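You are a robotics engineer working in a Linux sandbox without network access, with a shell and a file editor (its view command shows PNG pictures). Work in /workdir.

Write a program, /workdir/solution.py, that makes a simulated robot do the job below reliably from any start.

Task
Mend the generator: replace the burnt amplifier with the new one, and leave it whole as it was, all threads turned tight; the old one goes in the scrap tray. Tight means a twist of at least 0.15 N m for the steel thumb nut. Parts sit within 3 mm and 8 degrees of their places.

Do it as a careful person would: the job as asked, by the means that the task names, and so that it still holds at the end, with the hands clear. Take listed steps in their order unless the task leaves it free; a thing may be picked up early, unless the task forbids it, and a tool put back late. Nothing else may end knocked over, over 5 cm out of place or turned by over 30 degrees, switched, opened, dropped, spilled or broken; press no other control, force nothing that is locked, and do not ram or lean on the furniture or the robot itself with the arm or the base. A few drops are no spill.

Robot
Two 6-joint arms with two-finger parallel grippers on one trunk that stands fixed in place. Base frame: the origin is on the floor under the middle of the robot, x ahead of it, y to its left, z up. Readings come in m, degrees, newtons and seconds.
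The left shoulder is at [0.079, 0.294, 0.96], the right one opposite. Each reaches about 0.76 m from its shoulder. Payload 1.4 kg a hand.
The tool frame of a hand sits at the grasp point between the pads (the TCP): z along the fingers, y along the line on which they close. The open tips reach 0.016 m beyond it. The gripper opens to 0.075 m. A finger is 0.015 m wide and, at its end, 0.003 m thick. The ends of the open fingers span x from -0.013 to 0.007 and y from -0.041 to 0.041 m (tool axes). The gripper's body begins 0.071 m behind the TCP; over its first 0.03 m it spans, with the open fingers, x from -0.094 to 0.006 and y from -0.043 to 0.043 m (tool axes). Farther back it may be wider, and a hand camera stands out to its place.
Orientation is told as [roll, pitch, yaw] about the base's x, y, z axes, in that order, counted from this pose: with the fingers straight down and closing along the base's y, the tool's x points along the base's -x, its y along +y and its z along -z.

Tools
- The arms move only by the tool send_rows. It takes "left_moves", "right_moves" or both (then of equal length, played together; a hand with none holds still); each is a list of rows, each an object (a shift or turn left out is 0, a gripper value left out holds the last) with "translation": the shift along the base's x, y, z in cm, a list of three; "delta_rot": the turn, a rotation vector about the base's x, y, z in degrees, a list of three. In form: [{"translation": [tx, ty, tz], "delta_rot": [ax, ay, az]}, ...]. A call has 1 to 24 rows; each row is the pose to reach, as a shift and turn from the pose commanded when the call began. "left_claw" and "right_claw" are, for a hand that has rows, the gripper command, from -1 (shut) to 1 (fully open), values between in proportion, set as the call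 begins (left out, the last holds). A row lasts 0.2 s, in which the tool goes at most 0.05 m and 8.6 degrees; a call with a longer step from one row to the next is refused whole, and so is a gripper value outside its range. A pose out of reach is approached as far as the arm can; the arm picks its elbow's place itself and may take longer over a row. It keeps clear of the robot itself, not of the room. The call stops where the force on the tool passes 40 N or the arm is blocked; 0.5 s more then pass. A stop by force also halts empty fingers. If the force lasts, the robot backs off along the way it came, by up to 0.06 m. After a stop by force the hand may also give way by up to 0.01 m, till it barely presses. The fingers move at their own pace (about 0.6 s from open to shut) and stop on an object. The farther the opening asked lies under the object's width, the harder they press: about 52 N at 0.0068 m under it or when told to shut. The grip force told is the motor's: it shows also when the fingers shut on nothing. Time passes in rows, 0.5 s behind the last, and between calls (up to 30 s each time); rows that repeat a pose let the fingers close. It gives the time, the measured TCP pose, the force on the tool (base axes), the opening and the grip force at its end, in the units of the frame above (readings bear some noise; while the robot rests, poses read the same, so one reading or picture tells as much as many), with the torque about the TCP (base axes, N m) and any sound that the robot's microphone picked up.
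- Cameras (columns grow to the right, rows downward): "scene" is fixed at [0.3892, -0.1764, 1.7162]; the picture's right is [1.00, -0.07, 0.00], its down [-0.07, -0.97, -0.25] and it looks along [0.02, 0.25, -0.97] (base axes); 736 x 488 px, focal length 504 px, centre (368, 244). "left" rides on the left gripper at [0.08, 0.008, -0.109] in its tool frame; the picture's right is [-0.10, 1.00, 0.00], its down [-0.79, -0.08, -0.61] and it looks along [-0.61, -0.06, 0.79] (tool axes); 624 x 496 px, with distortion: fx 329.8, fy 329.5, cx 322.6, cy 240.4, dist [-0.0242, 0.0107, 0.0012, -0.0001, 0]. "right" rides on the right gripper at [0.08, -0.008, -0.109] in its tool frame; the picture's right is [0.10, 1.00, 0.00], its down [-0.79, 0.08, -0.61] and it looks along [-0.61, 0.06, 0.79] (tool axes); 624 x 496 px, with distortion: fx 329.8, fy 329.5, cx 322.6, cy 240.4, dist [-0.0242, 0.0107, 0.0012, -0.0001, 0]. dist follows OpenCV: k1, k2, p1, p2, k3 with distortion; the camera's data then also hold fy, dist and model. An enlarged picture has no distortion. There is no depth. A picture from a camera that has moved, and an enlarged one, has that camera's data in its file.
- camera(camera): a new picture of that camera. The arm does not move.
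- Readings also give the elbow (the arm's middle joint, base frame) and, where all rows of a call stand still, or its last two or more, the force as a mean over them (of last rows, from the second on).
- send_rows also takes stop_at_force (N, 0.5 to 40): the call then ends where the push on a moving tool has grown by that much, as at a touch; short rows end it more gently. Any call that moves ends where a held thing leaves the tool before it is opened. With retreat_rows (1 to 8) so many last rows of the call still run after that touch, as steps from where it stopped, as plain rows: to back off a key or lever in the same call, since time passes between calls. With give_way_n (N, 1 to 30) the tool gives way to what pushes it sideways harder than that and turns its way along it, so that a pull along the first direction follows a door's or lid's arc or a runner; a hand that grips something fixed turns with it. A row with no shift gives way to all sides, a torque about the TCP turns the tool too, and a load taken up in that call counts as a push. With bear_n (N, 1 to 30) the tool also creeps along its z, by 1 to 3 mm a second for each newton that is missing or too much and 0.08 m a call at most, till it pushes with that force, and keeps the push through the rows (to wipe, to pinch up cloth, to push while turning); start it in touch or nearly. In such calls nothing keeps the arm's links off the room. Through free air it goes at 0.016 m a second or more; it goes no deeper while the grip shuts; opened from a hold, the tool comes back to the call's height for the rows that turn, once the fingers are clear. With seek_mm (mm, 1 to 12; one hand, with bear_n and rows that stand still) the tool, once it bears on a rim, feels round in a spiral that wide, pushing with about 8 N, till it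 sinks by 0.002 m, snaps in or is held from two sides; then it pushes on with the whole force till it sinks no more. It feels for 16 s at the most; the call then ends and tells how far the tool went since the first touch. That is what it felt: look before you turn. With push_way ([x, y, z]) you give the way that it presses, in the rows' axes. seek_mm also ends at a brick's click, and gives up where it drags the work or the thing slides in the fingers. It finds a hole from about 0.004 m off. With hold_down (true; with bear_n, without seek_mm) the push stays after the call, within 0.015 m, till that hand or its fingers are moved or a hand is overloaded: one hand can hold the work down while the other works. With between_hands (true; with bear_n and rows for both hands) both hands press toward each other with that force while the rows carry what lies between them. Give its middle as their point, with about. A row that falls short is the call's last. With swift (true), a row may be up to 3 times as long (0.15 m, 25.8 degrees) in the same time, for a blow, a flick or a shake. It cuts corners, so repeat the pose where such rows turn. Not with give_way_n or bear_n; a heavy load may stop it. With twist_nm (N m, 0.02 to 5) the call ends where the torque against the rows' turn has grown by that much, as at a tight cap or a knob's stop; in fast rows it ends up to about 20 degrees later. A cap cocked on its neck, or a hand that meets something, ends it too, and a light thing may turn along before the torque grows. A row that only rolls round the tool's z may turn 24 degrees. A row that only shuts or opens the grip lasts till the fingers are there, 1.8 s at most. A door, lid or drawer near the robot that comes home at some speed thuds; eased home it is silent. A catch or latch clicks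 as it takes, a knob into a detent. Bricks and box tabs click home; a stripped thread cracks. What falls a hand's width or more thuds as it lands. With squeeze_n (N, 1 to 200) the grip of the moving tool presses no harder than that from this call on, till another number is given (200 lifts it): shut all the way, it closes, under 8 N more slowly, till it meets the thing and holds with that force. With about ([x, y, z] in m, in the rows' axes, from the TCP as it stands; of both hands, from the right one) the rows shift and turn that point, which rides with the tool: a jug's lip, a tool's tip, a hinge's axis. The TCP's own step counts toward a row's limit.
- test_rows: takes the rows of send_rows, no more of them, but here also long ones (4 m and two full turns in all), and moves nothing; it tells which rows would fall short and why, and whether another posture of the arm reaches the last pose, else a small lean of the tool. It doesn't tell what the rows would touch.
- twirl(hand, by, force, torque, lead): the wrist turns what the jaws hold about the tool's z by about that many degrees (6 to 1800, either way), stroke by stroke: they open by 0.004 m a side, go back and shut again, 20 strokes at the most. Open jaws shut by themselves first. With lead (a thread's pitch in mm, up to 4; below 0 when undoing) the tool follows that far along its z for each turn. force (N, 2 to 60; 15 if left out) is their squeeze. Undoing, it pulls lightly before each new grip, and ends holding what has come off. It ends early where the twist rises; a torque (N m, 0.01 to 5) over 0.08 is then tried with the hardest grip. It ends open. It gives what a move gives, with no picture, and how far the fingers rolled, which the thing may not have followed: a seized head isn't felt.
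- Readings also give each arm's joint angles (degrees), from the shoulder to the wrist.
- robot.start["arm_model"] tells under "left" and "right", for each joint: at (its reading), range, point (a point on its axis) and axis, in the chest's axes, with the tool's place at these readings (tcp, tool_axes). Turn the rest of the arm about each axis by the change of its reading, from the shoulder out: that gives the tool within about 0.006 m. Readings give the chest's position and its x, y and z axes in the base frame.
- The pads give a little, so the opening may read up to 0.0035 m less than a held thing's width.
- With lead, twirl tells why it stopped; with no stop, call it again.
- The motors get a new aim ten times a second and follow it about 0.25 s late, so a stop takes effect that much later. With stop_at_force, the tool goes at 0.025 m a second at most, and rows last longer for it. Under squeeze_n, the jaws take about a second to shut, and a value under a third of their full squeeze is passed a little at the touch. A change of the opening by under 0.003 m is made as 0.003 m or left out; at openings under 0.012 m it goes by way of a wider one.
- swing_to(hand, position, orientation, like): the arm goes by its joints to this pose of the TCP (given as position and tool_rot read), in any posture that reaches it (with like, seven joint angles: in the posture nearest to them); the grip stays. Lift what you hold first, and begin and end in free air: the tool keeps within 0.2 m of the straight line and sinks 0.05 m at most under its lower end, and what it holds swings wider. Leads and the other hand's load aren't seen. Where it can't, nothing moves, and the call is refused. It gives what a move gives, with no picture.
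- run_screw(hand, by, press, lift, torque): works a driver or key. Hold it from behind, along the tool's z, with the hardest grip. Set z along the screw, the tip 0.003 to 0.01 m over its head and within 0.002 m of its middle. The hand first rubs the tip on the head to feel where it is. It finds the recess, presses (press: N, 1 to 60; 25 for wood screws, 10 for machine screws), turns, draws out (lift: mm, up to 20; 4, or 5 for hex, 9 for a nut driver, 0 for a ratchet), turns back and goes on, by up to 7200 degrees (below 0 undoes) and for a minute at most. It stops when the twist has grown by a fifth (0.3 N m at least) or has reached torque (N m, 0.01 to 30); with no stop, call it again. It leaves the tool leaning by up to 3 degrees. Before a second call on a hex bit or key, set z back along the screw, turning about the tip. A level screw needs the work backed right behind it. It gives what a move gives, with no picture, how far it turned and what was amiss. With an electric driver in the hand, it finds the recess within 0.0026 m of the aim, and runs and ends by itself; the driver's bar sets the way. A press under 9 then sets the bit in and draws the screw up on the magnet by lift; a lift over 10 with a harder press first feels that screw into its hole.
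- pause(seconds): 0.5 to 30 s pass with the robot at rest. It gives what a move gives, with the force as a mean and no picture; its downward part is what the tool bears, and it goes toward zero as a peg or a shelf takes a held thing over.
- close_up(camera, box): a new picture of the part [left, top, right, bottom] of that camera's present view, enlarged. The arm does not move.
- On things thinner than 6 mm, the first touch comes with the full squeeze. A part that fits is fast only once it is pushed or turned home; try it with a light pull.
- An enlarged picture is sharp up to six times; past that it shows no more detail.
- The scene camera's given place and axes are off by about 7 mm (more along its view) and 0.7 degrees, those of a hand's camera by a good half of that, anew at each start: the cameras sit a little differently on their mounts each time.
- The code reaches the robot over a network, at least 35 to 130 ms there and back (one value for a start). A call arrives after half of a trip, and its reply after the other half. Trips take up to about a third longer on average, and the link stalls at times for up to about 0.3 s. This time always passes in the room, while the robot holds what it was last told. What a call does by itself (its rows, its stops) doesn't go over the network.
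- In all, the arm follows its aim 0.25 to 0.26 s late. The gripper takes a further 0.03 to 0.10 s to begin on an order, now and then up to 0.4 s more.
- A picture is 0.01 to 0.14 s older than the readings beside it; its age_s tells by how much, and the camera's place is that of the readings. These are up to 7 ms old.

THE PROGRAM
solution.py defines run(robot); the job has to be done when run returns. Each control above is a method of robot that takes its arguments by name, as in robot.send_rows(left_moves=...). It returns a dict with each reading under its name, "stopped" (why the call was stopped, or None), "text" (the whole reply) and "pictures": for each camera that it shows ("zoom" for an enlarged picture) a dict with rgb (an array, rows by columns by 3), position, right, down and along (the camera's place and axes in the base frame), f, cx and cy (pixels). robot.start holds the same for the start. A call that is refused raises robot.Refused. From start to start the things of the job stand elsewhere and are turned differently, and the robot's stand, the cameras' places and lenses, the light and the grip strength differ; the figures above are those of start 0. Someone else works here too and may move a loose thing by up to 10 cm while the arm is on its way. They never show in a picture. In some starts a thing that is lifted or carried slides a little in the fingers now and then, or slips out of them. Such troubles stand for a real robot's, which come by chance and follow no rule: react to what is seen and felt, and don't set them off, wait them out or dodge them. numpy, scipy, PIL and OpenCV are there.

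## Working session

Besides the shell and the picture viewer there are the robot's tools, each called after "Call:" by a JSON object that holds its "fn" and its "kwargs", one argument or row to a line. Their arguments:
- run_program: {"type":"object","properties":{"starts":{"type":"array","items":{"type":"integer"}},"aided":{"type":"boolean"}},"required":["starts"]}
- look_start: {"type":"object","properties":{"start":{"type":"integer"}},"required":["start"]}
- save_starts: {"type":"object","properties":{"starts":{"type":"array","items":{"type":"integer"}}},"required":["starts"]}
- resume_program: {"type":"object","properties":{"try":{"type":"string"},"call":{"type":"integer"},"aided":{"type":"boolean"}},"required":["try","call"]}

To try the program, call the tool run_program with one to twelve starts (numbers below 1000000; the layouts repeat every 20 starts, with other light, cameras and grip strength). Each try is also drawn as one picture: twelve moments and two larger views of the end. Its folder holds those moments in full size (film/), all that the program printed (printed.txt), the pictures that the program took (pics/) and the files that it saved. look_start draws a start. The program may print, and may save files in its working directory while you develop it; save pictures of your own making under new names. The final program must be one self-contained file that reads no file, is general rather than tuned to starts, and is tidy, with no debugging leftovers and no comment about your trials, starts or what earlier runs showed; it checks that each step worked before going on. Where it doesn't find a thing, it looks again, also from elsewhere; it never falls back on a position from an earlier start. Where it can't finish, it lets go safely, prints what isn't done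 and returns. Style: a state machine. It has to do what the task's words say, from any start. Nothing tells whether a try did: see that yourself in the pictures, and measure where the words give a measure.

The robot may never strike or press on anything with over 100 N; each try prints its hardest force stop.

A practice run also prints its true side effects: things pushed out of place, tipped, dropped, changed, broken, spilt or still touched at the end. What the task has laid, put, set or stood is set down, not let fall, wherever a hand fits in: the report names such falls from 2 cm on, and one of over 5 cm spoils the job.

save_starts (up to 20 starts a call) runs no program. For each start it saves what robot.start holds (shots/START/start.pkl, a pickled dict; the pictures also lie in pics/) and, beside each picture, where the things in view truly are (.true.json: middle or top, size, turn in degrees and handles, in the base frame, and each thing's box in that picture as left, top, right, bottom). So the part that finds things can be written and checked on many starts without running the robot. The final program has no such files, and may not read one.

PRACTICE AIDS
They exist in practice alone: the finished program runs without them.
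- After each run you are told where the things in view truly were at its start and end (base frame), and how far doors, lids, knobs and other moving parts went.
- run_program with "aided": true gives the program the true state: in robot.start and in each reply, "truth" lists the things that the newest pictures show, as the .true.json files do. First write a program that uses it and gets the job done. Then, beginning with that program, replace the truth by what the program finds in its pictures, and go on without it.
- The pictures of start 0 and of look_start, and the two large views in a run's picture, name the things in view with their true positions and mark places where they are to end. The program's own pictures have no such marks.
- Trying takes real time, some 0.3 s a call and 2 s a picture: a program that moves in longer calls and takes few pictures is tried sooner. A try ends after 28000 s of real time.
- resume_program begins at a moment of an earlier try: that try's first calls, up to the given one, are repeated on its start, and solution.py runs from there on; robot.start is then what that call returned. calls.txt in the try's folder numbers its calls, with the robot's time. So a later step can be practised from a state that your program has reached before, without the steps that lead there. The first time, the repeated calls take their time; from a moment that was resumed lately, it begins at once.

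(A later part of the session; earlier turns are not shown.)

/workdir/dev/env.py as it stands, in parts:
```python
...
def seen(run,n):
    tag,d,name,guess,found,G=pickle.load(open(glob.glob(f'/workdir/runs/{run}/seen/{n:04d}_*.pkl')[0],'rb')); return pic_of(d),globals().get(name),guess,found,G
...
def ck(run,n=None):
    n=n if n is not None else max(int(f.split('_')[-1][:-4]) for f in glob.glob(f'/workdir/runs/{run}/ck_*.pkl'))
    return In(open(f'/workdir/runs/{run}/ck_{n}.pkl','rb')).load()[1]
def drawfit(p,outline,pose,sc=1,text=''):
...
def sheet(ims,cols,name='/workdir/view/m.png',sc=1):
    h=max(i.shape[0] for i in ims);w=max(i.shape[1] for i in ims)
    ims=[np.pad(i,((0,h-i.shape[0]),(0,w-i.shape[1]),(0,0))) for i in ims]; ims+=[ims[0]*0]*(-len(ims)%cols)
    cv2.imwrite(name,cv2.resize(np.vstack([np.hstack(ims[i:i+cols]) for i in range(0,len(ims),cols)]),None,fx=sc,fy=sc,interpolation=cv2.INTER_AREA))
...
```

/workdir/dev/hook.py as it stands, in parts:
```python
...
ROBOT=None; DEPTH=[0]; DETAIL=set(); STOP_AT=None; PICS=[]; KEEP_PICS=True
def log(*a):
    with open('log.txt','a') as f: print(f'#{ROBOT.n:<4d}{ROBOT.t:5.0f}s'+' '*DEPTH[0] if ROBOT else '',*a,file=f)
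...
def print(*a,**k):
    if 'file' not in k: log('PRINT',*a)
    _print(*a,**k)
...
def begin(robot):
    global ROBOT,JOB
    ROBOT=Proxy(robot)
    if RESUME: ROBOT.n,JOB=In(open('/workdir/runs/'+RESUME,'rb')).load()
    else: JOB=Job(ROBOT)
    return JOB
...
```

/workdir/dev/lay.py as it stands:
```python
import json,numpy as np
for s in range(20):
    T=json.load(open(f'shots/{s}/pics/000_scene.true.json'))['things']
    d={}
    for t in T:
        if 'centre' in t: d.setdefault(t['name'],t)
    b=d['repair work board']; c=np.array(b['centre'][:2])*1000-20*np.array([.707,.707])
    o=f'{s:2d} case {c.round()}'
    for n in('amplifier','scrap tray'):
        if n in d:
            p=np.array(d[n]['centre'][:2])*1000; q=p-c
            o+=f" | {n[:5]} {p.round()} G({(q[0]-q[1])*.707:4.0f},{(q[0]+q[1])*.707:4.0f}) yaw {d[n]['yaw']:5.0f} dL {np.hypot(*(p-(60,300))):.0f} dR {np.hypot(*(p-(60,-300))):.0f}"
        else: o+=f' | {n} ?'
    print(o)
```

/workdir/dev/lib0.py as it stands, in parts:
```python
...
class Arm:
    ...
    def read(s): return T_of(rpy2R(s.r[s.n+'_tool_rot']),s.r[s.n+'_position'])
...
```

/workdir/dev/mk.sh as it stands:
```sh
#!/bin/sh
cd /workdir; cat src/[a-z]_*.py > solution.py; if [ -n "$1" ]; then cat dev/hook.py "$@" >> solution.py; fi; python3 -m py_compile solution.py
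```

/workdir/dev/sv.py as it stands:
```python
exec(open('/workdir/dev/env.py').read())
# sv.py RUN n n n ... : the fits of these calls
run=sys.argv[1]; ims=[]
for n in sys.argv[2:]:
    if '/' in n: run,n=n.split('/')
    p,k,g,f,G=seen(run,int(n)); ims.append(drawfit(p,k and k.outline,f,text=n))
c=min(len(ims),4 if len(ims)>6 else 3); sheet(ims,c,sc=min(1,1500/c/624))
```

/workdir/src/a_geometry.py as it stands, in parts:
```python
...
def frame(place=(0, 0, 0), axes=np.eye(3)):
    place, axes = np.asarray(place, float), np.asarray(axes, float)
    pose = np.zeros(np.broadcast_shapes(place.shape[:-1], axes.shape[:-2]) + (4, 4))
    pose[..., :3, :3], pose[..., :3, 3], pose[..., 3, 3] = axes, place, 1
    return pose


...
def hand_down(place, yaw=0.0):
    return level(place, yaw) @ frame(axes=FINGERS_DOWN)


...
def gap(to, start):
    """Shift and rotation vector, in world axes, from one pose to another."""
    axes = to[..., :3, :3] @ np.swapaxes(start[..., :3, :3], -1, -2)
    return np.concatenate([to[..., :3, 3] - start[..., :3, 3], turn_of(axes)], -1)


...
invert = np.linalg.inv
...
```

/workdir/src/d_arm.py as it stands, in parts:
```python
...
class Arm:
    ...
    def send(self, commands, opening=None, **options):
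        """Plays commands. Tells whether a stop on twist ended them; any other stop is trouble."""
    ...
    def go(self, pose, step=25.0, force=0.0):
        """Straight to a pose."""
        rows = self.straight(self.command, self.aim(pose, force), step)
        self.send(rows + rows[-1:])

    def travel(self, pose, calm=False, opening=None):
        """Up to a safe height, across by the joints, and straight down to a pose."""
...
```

```bash
cd /workdir && cat > /tmp/a.py <<'E'
exec(open('/workdir/dev/env.py').read())
for run,ns in (('026_start22',(43,92,95,99)),('026_start20',None)):
  ns=ns or sorted(int(f.split('_')[-1][:-4]) for f in glob.glob(f'/workdir/runs/{run}/ck_*.pkl'))[-4:]
  for n in ns:
    J=ck(run,n); a=J.bench.arms[0]; G=J.bench.generator.pose
    print(run,n,'pose',(invert(G)@a.pose)[:3,3],'read',a.read[:3,3],'read-cmd',gap(a.read,a.command),'sag',a.sag,'F',a.force,'joints',a.joints,'op',a.opening)
E
python3 /tmp/a.py; cut -c1-220 runs/026_start20/log.txt | tail -32; tail -12 runs/026_start20/calls.txt
```

```text
026_start22 43 pose [  5.2 -90.5  42.4] read [275.9  24.8  42.9] read-cmd [-1.5  3.  -6.7  0.7  0.7  0.1] sag [ 0.3  0.   0.1  0.  -0.1 -0. ] F [ 0.3  0.6 -1.5] joints [52.  40.2 95.8 46.5 88.1 -7.8] op 38.4
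026_start22 92 pose [-124.8  -69.8   67.3] read [197.1 130.7  66.7] read-cmd [ 1.1 -1.7 49.6 -0.5 -0.4  0.2] sag [ 0.5  0.3  0.5 -0.  -0.2  0. ] F [0.4 0.3 0.6] joints [ 53.5  11.4 133.5  35.9  87.9 -20.4] op 23.2
026_start22 95 pose [ -3.2 100.6  62.3] read [403.9 162.   62.3] read-cmd [ 0.8 -0.4 47.1  0.  -0.4 -0.2] sag [ 0.5  0.3  0.5 -0.  -0.2  0. ] F [-0.2 -0.2 -1. ] joints [20.3 41.  89.1 51.2 88.   5.9] op 23.2
026_start22 99 pose [-355.6  145.6  253.2] read [192.  436.4 251.9] read-cmd [ 0.6  1.4 47.6  0.6  0.  -0. ] sag [ 0.5  0.3  0.5 -0.  -0.2  0. ] F [1.7 0.  0.1] joints [-47.7  -7.2 107.5  80.9  88.5   2.2] op 23.2
026_start20 429 pose [56.9 28.1 84.7] read [463.3  67.   87.1] read-cmd [-2.2  2.7 -9.9  0.7  1.1  0.1] sag [ 1.5 -2.   2.6 -0.4 -0.5 -0.2] F [ 3.1 -2.  -1.6] joints [24.4 59.4 50.  75.1 88.3 68. ] op 41.4
026_start20 441 pose [57.4 24.4 57.2] read [461.5  64.7  59.2] read-cmd [0. 0. 0. 0. 0. 0.] sag [ 0.8 -0.7  1.2 -0.2 -0.2 -0.1] F [-2.8  0.4  0.1] joints [26.5 67.6 40.3 75.6 87.6 33.9] op 41.6
026_start20 463 pose [59.  24.8 56.2] read [462.6  63.4  58.2] read-cmd [0. 0. 0. 0. 0. 0.] sag [ 0.2 -0.4  3.1 -0.7 -0.3  0.4] F [-3.8  1.  -0.4] joints [26.3 66.7 42.4 73.9 87.5 36.4] op 41.8
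026_start20 498 pose [63.5 29.7 96.3] read [463.3  70.1  89. ] read-cmd [ 283.3 -368.1 -117.7   -0.     0.6  -52.4] sag [ 1.6  0.4  2.3 -0.3 -0.1 -0.1] F [ 0.8 -0.9 -0.9] joints [26.3 72.6 24.  88.  87.  24.9] op 41.4
#420   892s   send: hand[57.6 29.  72.4] y90 l1 F[ 3.7 -1.6 -0.4] Mz0.02 op23.5 part[-0.5  0.9 13.7] tilt[ 0.3 -0. ] y89.9
#421   892s   sight l surprise [-0.3  0.  -0.4  0.   0.1 -0. ] hand[57.6 28.5 72.2] y90 l1 F[ 3.7 -1.6 -0.4] Mz0.02 op23.5 part[-0.5  0.4 13.5] tilt[ 0.4 -0. ] y89.8
#422   894s   send: hand[57.1 29.1 62.2] y90 l1 F[-2.8  2.1  0.3] Mz0.07 op23.5 part[-1.2  0.9  3.5] tilt[0.9 0.1] y89.8
#423   896s   send: hand[57.3 28.1 62.1] y90 l1 F[ 3.4 -2.   2.5] Mz-0.08 op23.5 part[-0.9  0.1  3.4] tilt[ 0.3 -0.2] y90.0
#424   899s   send: hand[57.5 27.8 62. ] y90 l1 F[-0.9 -0.3  2. ] Mz-0.04 op23.5 part[-0.6 -0.2  3.3] tilt[ 0.3 -0.3] y89.8
#425   902s   send: hand[57.8 27.2 62.4] y90 l1 F[-1.5  1.9  0.1] Mz-0.03 op23.5 part[-0.3 -0.9  3.7] tilt[ 0.2 -0.3] y89.6
#429   904s  offset_of: right nut [-0.2  0.2 -0.9 -0.  -0.   0. ] m=0.92 s=1.00 true [([-58, 28, 46], 29, 0), ([58, 28, 51], 55, 0)]
#429   904s ===== screw_down right nut
#429   904s screw_down right nut
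#435   917s  shut_on: hand[58.1 27.5 64.4] y132 l0 F[ 1.9 -0.9  1.4] Mz-0.02 op23.7 part[-0.1 -0.4  4.7] tilt[-0.1  0.2] y132.3
#441   933s  !! stopped in row 12 (left hand): the force on the tool passed its limit at 40 N (the readings are from after the stop); the commanded pose is now the measured one
#441   933s PRINT Trouble in 'turn the nuts on tight': the left arm stopped: stopped in row 12 (left hand): the force on the tool passed its limit at 40 N (the readings are from after the stop); the commanded pose is now
#441   933s ===== TIGHTEN_NUTS
#441   933s screw_down right nut
#448   950s  shut_on: hand[58.  27.8 60.8] y132 l0 F[ 0.1  0.2 -0.6] Mz0.04 op23.8 part[-0.1 -0.2  3.8] tilt[0.3 0. ] y132.1
#463   990s  !! stopped in row 13 (left hand): the force on the tool passed its limit at 40 N (the readings are from after the stop); the commanded pose is now the measured one
#463   990s PRINT Trouble in 'turn the nuts on tight': the left arm stopped: stopped in row 13 (left hand): the force on the tool passed its limit at 40 N (the readings are from after the stop); the commanded pose is now
#463   990s ===== TIGHTEN_NUTS
#463   990s screw_down right nut
#470  1005s  shut_on: hand[58.6 27.4 62. ] y132 l0 F[-1.   0.8 -0.6] Mz0.00 op23.7 part[ 0.3 -0.5  1.9] tilt[0.2 0.2] y132.1
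#480  1032s  stroke: -232 False rise0.6 hand[57.2 30.6 59.8] y-99 l1 F[0.5 0.4 1.3] Mz0.07 op23.8
#486  1047s  !! stopped in row 7 (left hand): the torque grew by the amount asked; the commanded pose is now the measured one
#486  1047s  stroke: -232 True rise0.3 hand[55.4 28.5 61.8] y23 l1 F[ 2.3 -0.9  1.5] Mz-0.06 op23.8
#488  1051s  sight l surprise [-0.9 -2.3 -0.2  0.2 -0.4 -0.5] 
#492  1061s  !! stopped in row 8 (left hand): the torque grew by the amount asked; the commanded pose is now the measured one
#492  1061s  stroke: -90 True rise0.0 hand[58.6 26.9 59.8] y44 l0 F[-1.3  0.9  0.4] Mz-0.02 op23.5
#493  1062s  !! stopped in row 3 (left hand): the torque grew by the amount asked; the commanded pose is now the measured one
#493  1062s  stroke: -12 True rise0.0 hand[58.6 27.9 59.7] y44 l0 F[-0.7  0.7 -0.1] Mz0.00 op23.5
#496  1065s  sight l surprise [-2.3  0.3  9.5 -0.2 -1.4  0. ] 
#497  1065s  offset_of: right nut None m=0.13 s=1.00 true [([-58, 28, 46], 29, 0), ([58, 28, 46], 19, 0)]
#497  1065s PRINT Trouble in 'turn the nuts on tight': the right nut is not at home.
#498  1066s ===== END
487 1050.9 s send_rows
488 1051.0 s camera
489 1053.5 s send_rows
490 1056.1 s send_rows
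491 1057.2 s send_rows
492 1061.1 s send_rows
493 1062.2 s send_rows
494 1063.2 s send_rows
495 1064.6 s send_rows
496 1064.7 s camera
497 1065.0 s close_up
498 1065.8 s send_rows
```

```bash
cd /workdir && cat > dev/z1.py <<'E'
def run(robot):
    J=begin(robot); a=J.bench.arms[0]
    def show(tag):
        r=ROBOT.last
        log(tag,'| read',a.read[:3,3],'cmd',a.command[:3,3],'J',a.joints,'stopped',r['stopped'],'keys',[k for k in r if not k.startswith(('left','right','chest'))]); log('   TEXT',[l for l in r['text'].split('\n') if not l.startswith(('right_','left_','chest'))])
    def tryit(tag,f):
        try: f()
        except Trouble as e: log('trouble',e)
        show(tag)
    tryit('a',lambda:a.travel(hand_down((480,80,150),-28)))
    tryit('far',lambda:a.go(hand_down((640,0,150),-28)))
    tryit('hold',lambda:a.send([a.command]*2))
    tryit('back 30',lambda:a.send([frame((-30,0,0))@a.command]*3))
    a.command=a.read
    tryit('b',lambda:a.travel(hand_down((260,130,130),-20)))
    tryit('near',lambda:a.go(hand_down((197,130,90),-20)))
    tryit('near2',lambda:a.go(hand_down((197,130,45),-20),10))
    tryit('hold',lambda:a.send([a.command]*2))
    tryit('near3',lambda:a.go(hand_down((160,160,70),-20),10))
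    tryit('hold',lambda:a.send([a.command]*2))
E
dev/mk.sh dev/z1.py
```

```text
(no output)
```

Call:
{"fn": "run_program", "kwargs": {
  "starts": [22]
}}

```text
start 22: the program ran to its end; ended at 13 s after 10 calls; force stops 0; side effects: none; picture: runs/027_start22/film.png
truly, at the start (base frame, m): generator cover middle [0.336, 0.088, 0.79], turned -45.0 degrees; amplifier middle [0.431, -0.111, 0.756], turned 12.0 degrees; steel thumb nut middle [0.315, 0.149, 0.792], turned -45.0 degrees; steel thumb nut middle [0.397, 0.067, 0.792], turned -45.0 degrees; ribbed knob middle [0.295, 0.09, 0.794], turned -45.0 degrees; ribbed knob middle [0.337, 0.047, 0.794], turned -45.0 degrees; scrap tray top [0.488, 0.024, 0.75], turned 19.0 degrees; generator case middle [0.336, 0.088, 0.771], turned -45.0 degrees; repair work board middle [0.35, 0.103, 0.747], turned -45.0 degrees; generator leaflet middle [0.487, 0.379, 0.873], turned -43.0 degrees; scrap tray middle [0.488, 0.024, 0.758], turned -161.0 degrees; folded club t-shirt middle [0.161, 0.567, 0.771], turned -44.0 degrees
truly, at the end (base frame, m): generator cover middle [0.336, 0.088, 0.79], turned -45.0 degrees; amplifier middle [0.431, -0.111, 0.756], turned 12.0 degrees; steel thumb nut middle [0.315, 0.149, 0.792], turned -45.0 degrees; steel thumb nut middle [0.397, 0.067, 0.792], turned -45.0 degrees; ribbed knob middle [0.295, 0.09, 0.794], turned -45.0 degrees; ribbed knob middle [0.337, 0.047, 0.794], turned -45.0 degrees; scrap tray top [0.488, 0.024, 0.75], turned 19.0 degrees; generator case middle [0.336, 0.088, 0.771], turned -45.0 degrees; repair work board middle [0.35, 0.103, 0.747], turned -45.0 degrees; scrap tray middle [0.488, 0.024, 0.758], turned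 -161.0 degrees; generator leaflet middle [0.487, 0.379, 0.873], turned -43.0 degrees
```

```bash
cd /workdir && cut -c1-520 runs/027_start22/log.txt; cat runs/027_start22/calls.txt
```

```text
#1       2s a | read [450.8 125.4 196.8] cmd [480.  80. 150.] J [23.6 49.9 41.5 87.7 89.8  4.2] stopped None keys ['stopped', 'text', 'time', 'pictures']
#1       2s    TEXT ['time: 1.9', 'left hand out of reach, approached as far as the arm can: row 6 (row 6: joint 4 at its end (1 is at the shoulder); short by 0.035 m and 4.0 degrees)', "left joints allow a turn about the tool's z of: [120.0, -110.0]"]
#2       3s far | read [452.9 124.3 195.9] cmd [640.  -0. 150.] J [23.6 50.8 40.2 88.2 89.8  4.2] stopped None keys ['stopped', 'text', 'time', 'pictures']
#2       3s    TEXT ['time: 2.7', 'left hand out of reach, approached as far as the arm can: row 1 (row 1: joint 4 at its end (1 is at the shoulder); short by 0.021 m and 0.0 degrees)', "left joints allow a turn about the tool's z of: [120.0, -110.0]"]
#3       4s hold | read [453.  124.2 195.9] cmd [640.  -0. 150.] J [23.6 50.8 40.1 88.2 89.8  4.2] stopped None keys ['stopped', 'text', 'time', 'pictures']
#3       4s    TEXT ['time: 3.8', "left joints allow a turn about the tool's z of: [120.0, -110.0]"]
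#4       5s back 30 | read [423.  124.9 188.8] cmd [610.  -0. 150.] J [25.1 41.8 57.8 80.6 89.8  5.1] stopped None keys ['stopped', 'text', 'time', 'pictures']
#4       5s    TEXT ['time: 5.0', "left joints allow a turn about the tool's z of: [80.0, -110.0]"]
#5       6s b | read [356.8 112.1 169.9] cmd [260. 130. 130.] J [30.9 28.2 83.8 68.  89.7 10.9] stopped None keys ['stopped', 'text', 'time', 'pictures']
#5       6s    TEXT ['time: 6.2', 'left hand out of reach, approached as far as the arm can: row 3 (row 3: the arm would meet the other arm; short by 0.035 m and 0.0 degrees)', "left joints allow a turn about the tool's z of: [0.0, -110.0]"]
#6       7s near | read [356.8 112.1 169.8] cmd [197. 130.  90.] J [30.9 28.3 83.8 68.  89.7 10.9] stopped None keys ['stopped', 'text', 'time', 'pictures']
#6       7s    TEXT ['time: 7.1', 'left hand out of reach, approached as far as the arm can: row 1 (row 1: the arm would meet the other arm; short by 0.024 m and 0.0 degrees)', "left joints allow a turn about the tool's z of: [0.0, -110.0]"]
#7       9s near2 | read [356.2 112.4 134. ] cmd [197. 130.  45.] J [30.9 28.6 91.4 58.7 89.7 11. ] stopped None keys ['stopped', 'text', 'time', 'pictures']
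#7       9s    TEXT ['time: 8.9', "left joints allow a turn about the tool's z of: [0.0, -110.0]"]
#8      10s hold | read [356.2 112.4 134. ] cmd [197. 130.  45.] J [30.9 28.6 91.5 58.7 89.7 11. ] stopped None keys ['stopped', 'text', 'time', 'pictures']
#8      10s    TEXT ['time: 10.0', "left joints allow a turn about the tool's z of: [0.0, -110.0]"]
#9      12s near3 | read [319.5 138.1 151. ] cmd [160. 160.  70.] J [ 30.3  18.6 101.8  58.9  89.8  10.5] stopped None keys ['stopped', 'text', 'time', 'pictures']
#9      12s    TEXT ['time: 12.0', "left joints allow a turn about the tool's z of: [30.0, -110.0]"]
#10     13s hold | read [319.4 138.2 151. ] cmd [160. 160.  70.] J [ 30.3  18.6 101.8  58.9  89.8  10.5] stopped None keys ['stopped', 'text', 'time', 'pictures']
#10     13s    TEXT ['time: 13.0', "left joints allow a turn about the tool's z of: [30.0, -110.0]"]
1 1.9 s send_rows
2 2.7 s send_rows
3 3.8 s send_rows
4 5.0 s send_rows
5 6.2 s send_rows
6 7.1 s send_rows
7 8.9 s send_rows
8 10.0 s send_rows
9 12.0 s send_rows
10 13.0 s send_rows
```

```bash
cd /workdir && grep -n "SCRAP\|inspect\|sight r\|scrap tray True" runs/026_start26/log.txt | cut -c1-170 | head -14; ls runs/026_start26/seen | sed -n '/02[0-9][0-9]/p' | tr '\n' ' '; ls runs/026_start33/pics | tail -8; python3 dev/sv.py 026_start26 243 244 245 249 254 267
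```

```text
8:#13     18s measure: scrap tray True m=0.98 s=0.76 G[237.4 -40.3  -0.5   0.2   0.  131.3] d[ -4.  -10.3  -0.5]
77:#205   477s ===== SCRAP_AMPLIFIER
78:#208   485s sight r surprise [ 8.  -7.  41.3 -7.   7.8 -0.2] 
79:#210   488s sight r surprise [-24.3   7.6 -13.6   1.1  -3.5  -2.2] 
80:#212   492s sight r surprise [ -5.6  15.1 -20.1   3.8  -5.    1. ] 
81:#212   492s inspect R scrap tray
99:#239   516s   measure: scrap tray True m=0.94 s=0.79 G[328.2 -31.1  -2.    0.    0.  131.2] d[-0.2 11.2 -2. ]
101:#239   516s ===== SCRAP_AMPLIFIER
102:#240   519s inspect R scrap tray
120:#267   544s   measure: scrap tray True m=0.87 s=0.77 G[333.3 -32.7  -4.3   0.7  -0.9 132.2] d[-10.   19.2  -4.3]
122:#267   544s ===== SCRAP_AMPLIFIER
123:#268   547s inspect R scrap tray
133:#282   555s   measure: scrap tray True m=1.00 s=1.00 G[328.1 -38.5  -3.1  -1.5  -2.  129.9] d[-2.2  4.1 -3.1]
0202_match.pkl 0208_chart.pkl 0210_chart.pkl 0212_chart.pkl 0215_match.pkl 0216_match.pkl 0217_match.pkl 0218_match.pkl 0221_match.pkl 0222_match.pkl 0223_match.pkl 0224_match.pkl 0226_match.pkl 0227_match.pkl 0228_match.pkl 0229_match.pkl 0233_match.pkl 0234_match.pkl 0235_match.pkl 0236_match.pkl 0239_match.pkl 0243_match.pkl 0244_match.pkl 0245_match.pkl 0246_match.pkl 0249_match.pkl 0250_match.pkl 0251_match.pkl 0252_match.pkl 0254_match.pkl 0255_match.pkl 0256_match.pkl 0257_match.pkl 0261_match.pkl 0262_match.pkl 0263_match.pkl 0264_match.pkl 0267_match.pkl 0271_match.pkl 0272_match.pkl 0273_match.pkl 0274_match.pkl 0277_match.pkl 0278_match.pkl 0279_match.pkl 0280_match.pkl 0282_match.pkl 195_zoom.json
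195_zoom.png
201_right.json
201_right.png
204_right.json
204_right.png
206_right.json
206_right.png
```

View /workdir/view/m.png

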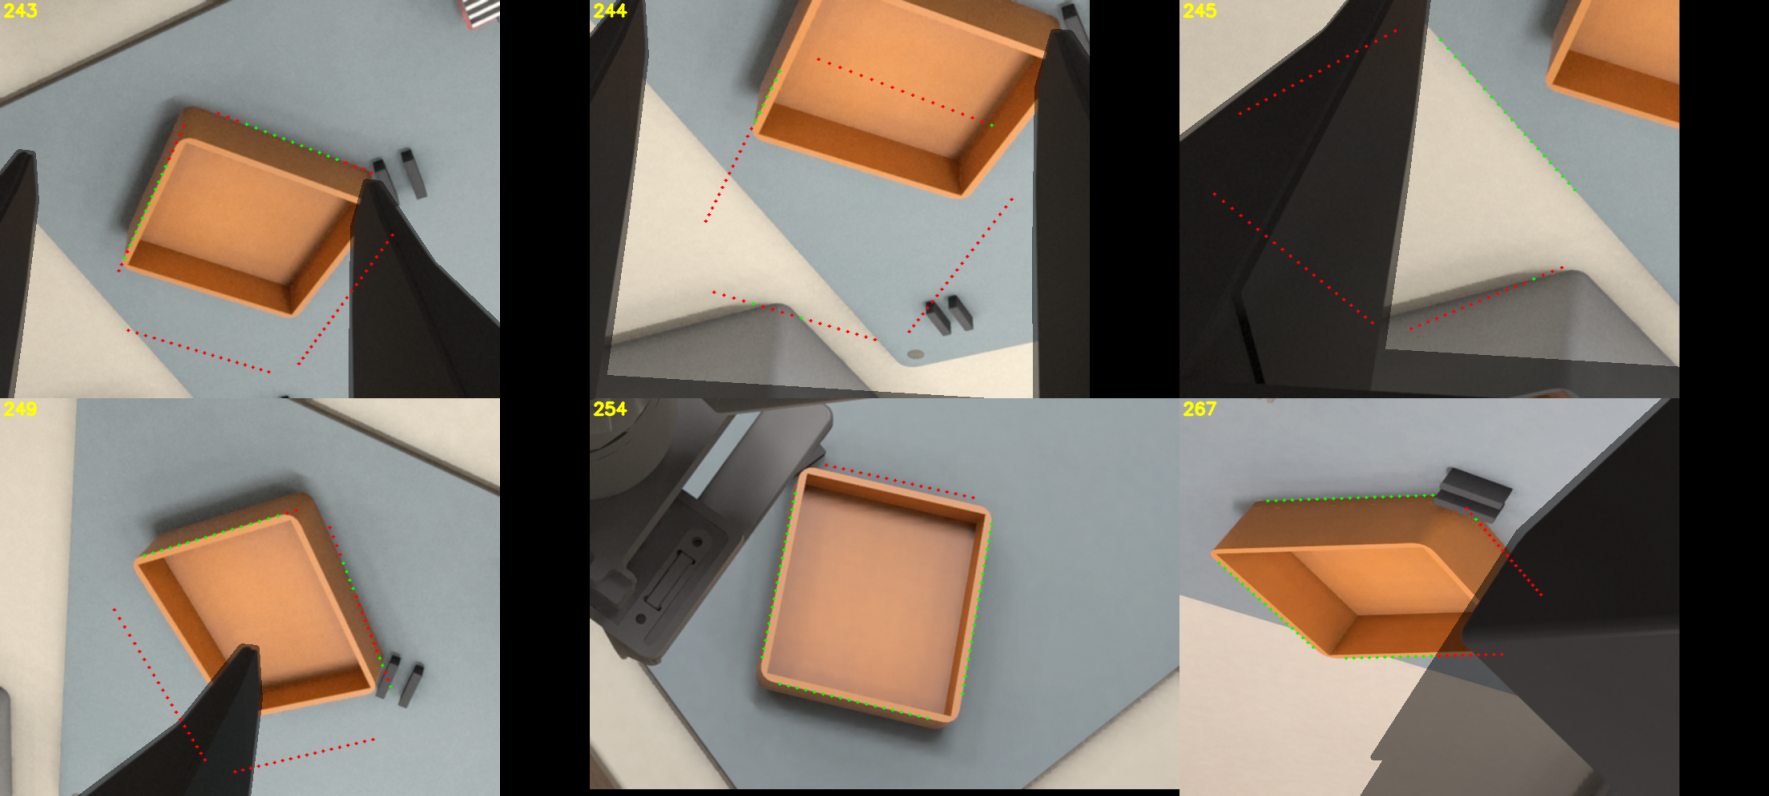

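```bash
cd /workdir && cat > /tmp/a.py <<'E'
exec(open('/workdir/dev/env.py').read())
ims=[]
for n in (208,210,212):
    p,k,g,f,G=seen('026_start26',n); ims.append(drawfit(p,case_outline,G,text=str(n)))
for n in (201,204,206): ims.append(cv2.imread(f'runs/026_start33/pics/{n}_right.png'))
sheet(ims,3,sc=.8)
E
python3 /tmp/a.py; python3 dev/lay.py
```

```text
 0 case [407.  89.] | ampli [575.  26.] G( 163,  74) yaw  -145 dL 583 dR 610 | scrap [ 557. -109.] G( 246, -34) yaw    26 dL 644 dR 532
 1 case [371. 124.] | ampli [327. 243.] G(-115,  53) yaw   -16 dL 273 dR 605 | scrap [540.  59.] G( 165,  74) yaw    30 dL 537 dR 599
 2 case [336.  89.] | ampli [ 431. -111.] G( 209, -74) yaw    12 dL 554 dR 416 | scrap [488.  24.] G( 153,  62) yaw  -161 dL 509 dR 537
 3 case [477. 159.] | ampli [472.  28.] G(  89, -96) yaw    95 dL 494 dR 527 | scrap tray ?
 4 case [477. 159.] | ampli [482.  32.] G(  93, -86) yaw    95 dL 500 dR 537 | scrap [611. 100.] G( 136,  53) yaw    43 dL 586 dR 681
 5 case [407.  18.] | ampli [ 464. -147.] G( 157, -76) yaw   -36 dL 603 dR 432 | scrap [ 615. -134.] G( 255,  40) yaw   -45 dL 705 dR 579
 6 case [477.  18.] | ampli [ 474. -141.] G( 110,-114) yaw  -130 dL 605 dR 443 | scrap [ 615. -181.] G( 238, -43) yaw    86 dL 734 dR 568
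 7 case [371. 195.] | ampli [523. 108.] G( 169,  46) yaw    36 dL 501 dR 617 | scrap [580.  42.] G( 256,  40) yaw   -45 dL 580 dR 622
 8 case [442. 195.] | ampli [533. -35.] G( 227, -98) yaw   170 dL 580 dR 542 | scrap [603.  53.] G( 214,  14) yaw   167 dL 597 dR 648
 9 case [371.  53.] | ampli [526.  48.] G( 113, 106) yaw    97 dL 530 dR 582 | scrap [ 440. -181.] G( 214,-116) yaw  -161 dL 613 dR 398
10 case [407.  18.] | ampli [537.  67.] G(  57, 127) yaw   171 dL 531 dR 602 | scrap [ 615. -134.] G( 255,  40) yaw   -45 dL 705 dR 579
11 case [477. 159.] | ampli [450. 311.] G(-127,  89) yaw   -22 dL 390 dR 725 | scrap tray ?
12 case [407.  89.] | ampli [547.  11.] G( 154,  44) yaw   -57 dL 566 dR 578 | scrap [ 566. -117.] G( 258, -33) yaw  -155 dL 656 dR 538
13 case [442. 124.] | ampli [313. 110.] G( -81,-101) yaw    93 dL 316 dR 482 | scrap [651. -28.] G( 255,  40) yaw   -45 dL 676 dR 651
14 case [301. 124.] | ampli [430. -61.] G( 222, -39) yaw   115 dL 517 dR 440 | scrap [472.  87.] G( 147,  95) yaw  -119 dL 464 dR 565
15 case [407.  89.] | ampli [543. 113.] G(  79, 113) yaw   109 dL 518 dR 635 | scrap [615. -64.] G( 255,  39) yaw   -45 dL 664 dR 603
16 case [477.  18.] | ampli [431. 157.] G(-131,  66) yaw   -30 dL 398 dR 589 | scrap [635. -41.] G( 153,  70) yaw   176 dL 669 dR 631
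17 case [301. 124.] | ampli [351. 216.] G( -30, 101) yaw   -50 dL 303 dR 592 | scrap [337. -87.] G( 175,-124) yaw   -61 dL 476 dR 349
18 case [407.  89.] | ampli [506. 140.] G(  34, 106) yaw  -153 dL 474 dR 627 | scrap [615. -64.] G( 255,  39) yaw   -45 dL 664 dR 603
19 case [407.  89.] | ampli [266.  81.] G( -94,-105) yaw   150 dL 301 dR 433 | scrap [615. -64.] G( 255,  39) yaw   -45 dL 664 dR 603
```

View /workdir/view/m.png

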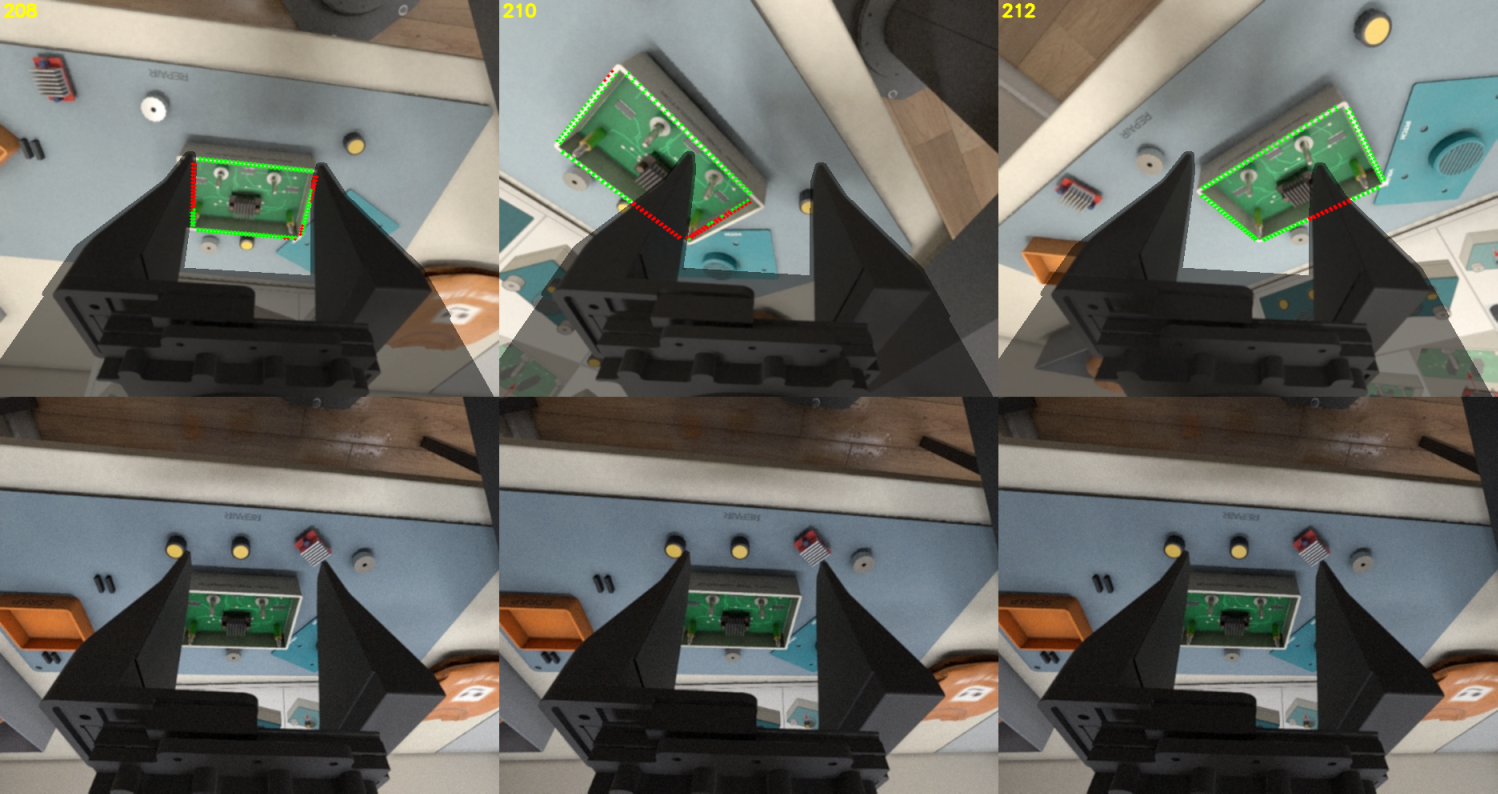

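```bash
cd /workdir && awk '/SCRAP_AMP/{f=1} /FIT_COVER/{f=0} f' runs/026_start28/log.txt | cut -c1-190
```

```text
#169   383s ===== SCRAP_AMPLIFIER
#169   383s inspect L scrap tray
#172   387s  measure: scrap tray True m=0.95 s=1.00 G[219.3  20.6  -3.4   0.2  -1.1  33.2] d[ 2.5  3.3 -3.4]
#172   387s take burnt amplifier .
#172   387s  taking: left yaw-0 lean0
#172   387s  taking: left yaw-0 lean0
#177   398s  shut_on: hand[ 1.  16.  41.1] y-0 l0 F[-1.4  0.2  0.5] Mz-0.02 op23.0 part[ 0.3 -0.   0. ] tilt[-0.4 -0.1] y-0.1
#177   398s  pull_out L
#178   402s   !! heard: pop
#178   402s lay L G[-251  114    0]y90l0
#180   406s  regard: True m=0.72 s=1.00 grip[ 1.2 -0.1 28.9] tilt[-0.4  0.1] moved[-0.2 -0.3 -0.6 -0.3  0.2  0. ]
#183   413s take burnt amplifier .
#183   413s  taking: left yaw-0 lean7
#183   413s  inspect L burnt amplifier
#186   415s   measure: burnt amplifier True m=0.91 s=1.00 G[-249.7  113.6    0.8   -0.1   -0.1   89.9] d[2.1 0.6 0.8]
#186   415s  taking: left yaw-0 lean7
#188   419s  measure: burnt amplifier True m=0.93 s=1.00 G[-251.1  114.3    1.2    0.1   -0.2   90.2] d[-0.4  1.5  0.4]
#192   428s  measure: burnt amplifier True m=0.94 s=1.00 G[-251.6  114.5    0.8    0.3   -0.3   90.2] d[-0.2  0.5 -0.4]
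#193   429s  shut_on: hand[-251.6  112.3   27.5] y90 l7 F[ 0.1 -0.2  1.2] Mz0.01 op23.0
#193   429s lay L G[209  14  11]y33l22
#195   434s  regard: True m=0.70 s=0.98 grip[ 0.8  0.2 26.6] tilt[-5.3  0.2] moved[ 0.9 -0.1 -0.1 -0.7 -1.5  0.4]
#198   441s ===== FIT_AMPLIFIER
#198   441s fit_part new amplifier
#198   441s  insert new amplifier
#198   441s   take new amplifier .
#198   441s    taking: left yaw-5 lean25
#198   441s    inspect L new amplifier
#201   444s     measure: new amplifier True m=0.88 s=1.00 G[228.8 -94.4   1.1  -0.1   0.1  35.8] d[-1.3 -0.6  1.1]
#201   444s    taking: left yaw-5 lean25
#203   448s    measure: new amplifier True m=0.98 s=1.00 G[230.8 -89.9   1.5  -0.   -0.2  35.1] d[4.7 1.6 0.4]
#208   459s    measure: new amplifier True m=0.83 s=1.00 G[229.7 -91.1   2.3  -0.1  -0.1  35.3] d[-1.6  0.1  0.8]
#208   459s PRINT Trouble in 'plug in the new amplifier': the fingers did not get round the new amplifier.
#208   459s ===== FIT_AMPLIFIER
#208   459s fit_part new amplifier
#208   459s  insert new amplifier
#208   459s   take new amplifier .
#208   459s    taking: left yaw-5 lean25
#208   459s    inspect L new amplifier
#211   463s     measure: new amplifier True m=0.82 s=1.00 G[228.5 -94.    1.1  -0.4   0.   34.8] d[-1.2  0.   1.1]
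#211   463s    taking: left yaw-5 lean25
#213   467s    measure: new amplifier True m=0.96 s=1.00 G[230.8 -90.8   2.4  -0.1  -0.2  34.9] d[4.  0.5 1.3]
#217   476s    measure: new amplifier True m=0.87 s=1.00 G[230.3 -90.5   2.   -0.3  -0.1  35.2] d[-0.2  0.6 -0.4]
#219   480s    shut_on: hand[224.  -90.6  33.7] y30 l25 F[-2.5  0.2 -0.2] Mz-0.01 op23.4
#219   480s   lay L G[-250   68    0]y60l0
#222   486s    regard: True m=0.84 s=0.90 grip[ 5.3  2.2 30.8] tilt[-20.5  -6.6] moved[-0.5  2.1 -1.3  6.4  1.6 -0.3]
#225   492s   take new amplifier .
#225   492s    taking: left yaw-0 lean0
#225   492s    inspect L new amplifier
#228   494s     measure: new amplifier True m=0.97 s=1.00 G[-249.1   65.7    0.5    0.1    0.1   61.7] d[-2.5 -0.3  0.5]
#228   494s    taking: left yaw-0 lean0
#230   499s    measure: new amplifier True m=0.97 s=1.00 G[-250.2   66.4    0.2    0.1    0.    61.9] d[-0.3  1.3 -0.3]
#232   503s    measure: new amplifier True m=0.95 s=1.00 G[-250.6   66.1   -0.     0.1    0.1   61.9] d[-0.4  0.1 -0.2]
#233   504s    shut_on: hand[-249.9   66.5   26.2] y62 l0 F[1.  0.4 0.2] Mz0.01 op23.0
#235   510s   send: hand[ 0.4 16.7 55.3] y0 l0 F[1.4 0.5 0.5] Mz0.04 op23.0 part[ 0.3  0.8 15.9] tilt[ 0.  -0.1] y0.2
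#236   510s   sight l surprise [-0.1  0.3 -0.1  0.1 -0.   0.1] hand[-0.3 17.2 55.1] y0 l0 F[1.4 0.5 0.5] Mz0.04 op23.0 part[-0.5  1.3 15.7] tilt[ 0.  -0.2] y0.2
#237   510s   regard: True m=0.99 s=0.89 grip[ 0.  -0.  25.8] tilt[ 0.2 -0.1] moved[ 0.  -0.1  0.7 -0.1 -0.2  0.3]
#238   513s   send: hand[ 0.3 17.4 49.6] y-0 l0 F[-1.1 -0.1  1.3] Mz0.03 op23.0 part[ 0.2  1.4 11. ] tilt[-0. -0.] y0.1
#239   513s   sight l surprise [ 0.   0.1 -0.  -0.1 -0.  -0. ] hand[ 0.6 17.1 49.7] y-0 l0 F[-1.1 -0.1  1.3] Mz0.03 op23.0 part[ 0.5  1.  11.1] tilt[-0.2  0. ] y0.0
#240   516s   send: hand[ 1.2 17.  48.5] y-0 l0 F[-0.7 -0.6  0. ] Mz0.02 op23.0 part[1.2 1.  9.9] tilt[-0.2 -0.1] y-0.0
#241   516s   sight l surprise [ 0.1  0.5  0.2 -0.1  0.1  0.1] hand[ 0.6 17.7 48.3] y-0 l0 F[-0.7 -0.6  0. ] Mz0.02 op23.0 part[0.6 1.7 9.7] tilt[-0.2 -0.1] y0.1
#242   518s   send: hand[-1.2 15.9 47. ] y-0 l1 F[-1.7 -0.7 -0.1] Mz-0.04 op23.0 part[-1.6 -0.2  8.4] tilt[0.7 0.1] y0.2
#243   518s   sight l surprise [-0.1  0.5 -0.2  0.1 -0.  -0. ] hand[-1.7 16.5 46.9] y-0 l1 F[-1.7 -0.7 -0.1] Mz-0.04 op23.0 part[-2.1  0.5  8.2] tilt[ 0.7 -0. ] y0.2
#244   520s   send: hand[-0.2 16.8 45.4] y-0 l1 F[-2.   1.6  4.4] Mz0.00 op23.0 part[-0.7  0.7  6.7] tilt[0.8 0.1] y0.1
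#245   524s   send: hand[ 0.  16.9 44.7] y-0 l1 F[0.4 0.2 7.2] Mz0.02 op23.0 part[-0.2  1.   6.1] tilt[ 0.2 -0.4] y0.0
#246   527s   send: hand[ 1.7 17.2 53.1] y-0 l0 F[-4.3  1.7  0.2] Mz-0.02 op23.0 part[ 1.6  1.2 14.4] tilt[-0.1 -0. ] y0.1
#247   527s   sight l surprise [ 0.  -1.1  0.  -0.  -0.1 -0.1] hand[ 2.6 16.7 53.3] y-0 l0 F[-4.3  1.7  0.2] Mz-0.02 op23.0 part[ 2.6  0.7 14.7] tilt[-0.3 -0.2] y-0.0
#248   527s   regard: True m=1.00 s=0.89 grip[-0.2 -0.1 25.7] tilt[ 0.3 -0.1] moved[ 0.1 -0.2  0.1  0.  -0.1 -0.1]
#249   530s   send: hand[ 2.7 16.5 47. ] y-0 l0 F[ 1.5 -1.  -0.2] Mz0.05 op23.0 part[2.8 0.3 8.5] tilt[-0.1  0. ] y0.0
#250   530s   sight l surprise [-0.1 -0.1  0.   0.1  0.1 -0.1] hand[ 2.1 16.2 46.8] y-0 l0 F[ 1.5 -1.  -0.2] Mz0.05 op23.0 part[2.2 0.1 8.2] tilt[-0.1 -0. ] y-0.1
#251   533s   send: hand[ 1.4 16.5 46.4] y-0 l0 F[ 0.7 -1.3 -0.3] Mz-0.02 op23.0 part[1.5 0.4 7.8] tilt[-0.1  0. ] y-0.1
#252   533s   sight l surprise [ 0.1 -0.4 -0.1 -0.  -0.1 -0. ] hand[ 1.5 16.4 46.2] y-0 l0 F[ 0.7 -1.3 -0.3] Mz-0.02 op23.0 part[1.6 0.3 7.7] tilt[-0.2 -0.1] y-0.2
#253   535s   send: hand[ 1.  16.7 46.8] y-0 l0 F[-1.1  0.  -0.9] Mz-0.04 op23.0 part[1.1 0.5 8.2] tilt[-0.   0.1] y-0.2
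#254   535s   sight l surprise [ 0.2  0.5  0.  -0.   0.   0. ] hand[ 0.4 17.3 46.8] y-0 l0 F[-1.1  0.  -0.9] Mz-0.04 op23.0 part[0.5 1.1 8.3] tilt[-0.1  0. ] y-0.1
#255   537s   send: hand[ 0.6 17.3 45.5] y-0 l1 F[-3.   0.9  3.9] Mz-0.04 op23.0 part[0.3 1.1 6.9] tilt[0.7 0.4] y-0.1
#256   540s   send: hand[ 0.6 17.1 44.9] y-0 l0 F[-0.5 -0.9  6.1] Mz0.03 op23.0 part[0.7 1.1 6.4] tilt[-0.1 -0.5] y-0.1
#257   544s   send: hand[-0.8 16.3 53.4] y-0 l1 F[ 1.5 -0.7 -1.2] Mz0.02 op23.0 part[-0.9  0.1 14.9] tilt[0.3 0. ] y-0.0
#258   544s   sight l surprise [-0.4 -0.3 -0.3  0.   0.1 -0.1] hand[-1.2 16.1 53.3] y-0 l1 F[ 1.5 -0.7 -1.2] Mz0.02 op23.0 part[-1.3 -0.  14.7] tilt[0.3 0. ] y-0.0
#259   544s   regard: True m=1.00 s=0.89 grip[-0.  -0.2 25.8] tilt[ 0.1 -0.1] moved[-0.2 -0.  -0.   0.1  0.1 -0.1]
#260   547s   send: hand[ 2.  16.3 48.8] y-0 l0 F[-2.9  1.1 -0.2] Mz-0.01 op23.0 part[ 2.  -0.  10.3] tilt[0. 0.] y0.1
#261   547s   sight l surprise [ 0.2  0.9  0.4 -0.1 -0.   0.1] hand[ 1.3 17.5 48.9] y-0 l0 F[-2.9  1.1 -0.2] Mz-0.01 op23.0 part[ 1.4  1.2 10.4] tilt[-0.1 -0. ] y0.2
#262   550s   send: hand[ 1.2 17.9 47.4] y-0 l0 F[-0.3 -1.   0. ] Mz0.00 op23.0 part[1.2 1.7 8.9] tilt[ 0.  -0.1] y-0.1
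#263   550s   sight l surprise [-0.1 -0.6 -0.1 -0.   0.1 -0.1] hand[ 1.3 17.5 47.3] y-0 l0 F[-0.3 -1.   0. ] Mz0.00 op23.0 part[1.2 1.3 8.7] tilt[ 0. -0.] y-0.2
#264   552s   send: hand[ 1.2 17.1 47.1] y0 l0 F[-4.8  1.4 -0.2] Mz-0.01 op23.0 part[1.1 0.8 8.5] tilt[ 0.3 -0. ] y0.2
#265   552s   sight l surprise [ 0.2  0.2 -0.2 -0.  -0.1  0. ] hand[ 1.1 16.9 47.2] y0 l0 F[-4.8  1.4 -0.2] Mz-0.01 op23.0 part[1.  0.6 8.7] tilt[ 0.2 -0.1] y0.2
#266   554s   send: hand[ 0.3 16.4 44.4] y0 l1 F[-0.6  0.3  2.7] Mz-0.01 op23.0 part[0.  0.  5.8] tilt[0.6 0.2] y0.2
#267   557s   send: hand[ 0.6 16.1 42.8] y-0 l0 F[ 0.1 -0.9  5.9] Mz0.01 op23.0 part[ 0.6 -0.3  4.3] tilt[-0.1  0.1] y-0.0
#268   561s   !! heard: snap
#268   561s   send: hand[ 0.1 16.5 36.9] y-0 l0 F[-0.6 -0.3 16.1] Mz0.08 op23.0 part[ 0.   0.2 -1.7] tilt[0.2 0.1] y0.1
#269   564s   send: hand[ 1.  15.5 38.4] y-0 l0 F[ 4.  -0.8  0.2] Mz-0.03 op23.0 part[ 1.  -0.7 -0.1] tilt[-0.  -0.1] y-0.1
#273   567s  offset_of: new amplifier [ 0.   0.3 -0.1  0.   0.2  0. ] m=1.00 s=1.00 true [([-1, 16, 23], 180, 0)]
```

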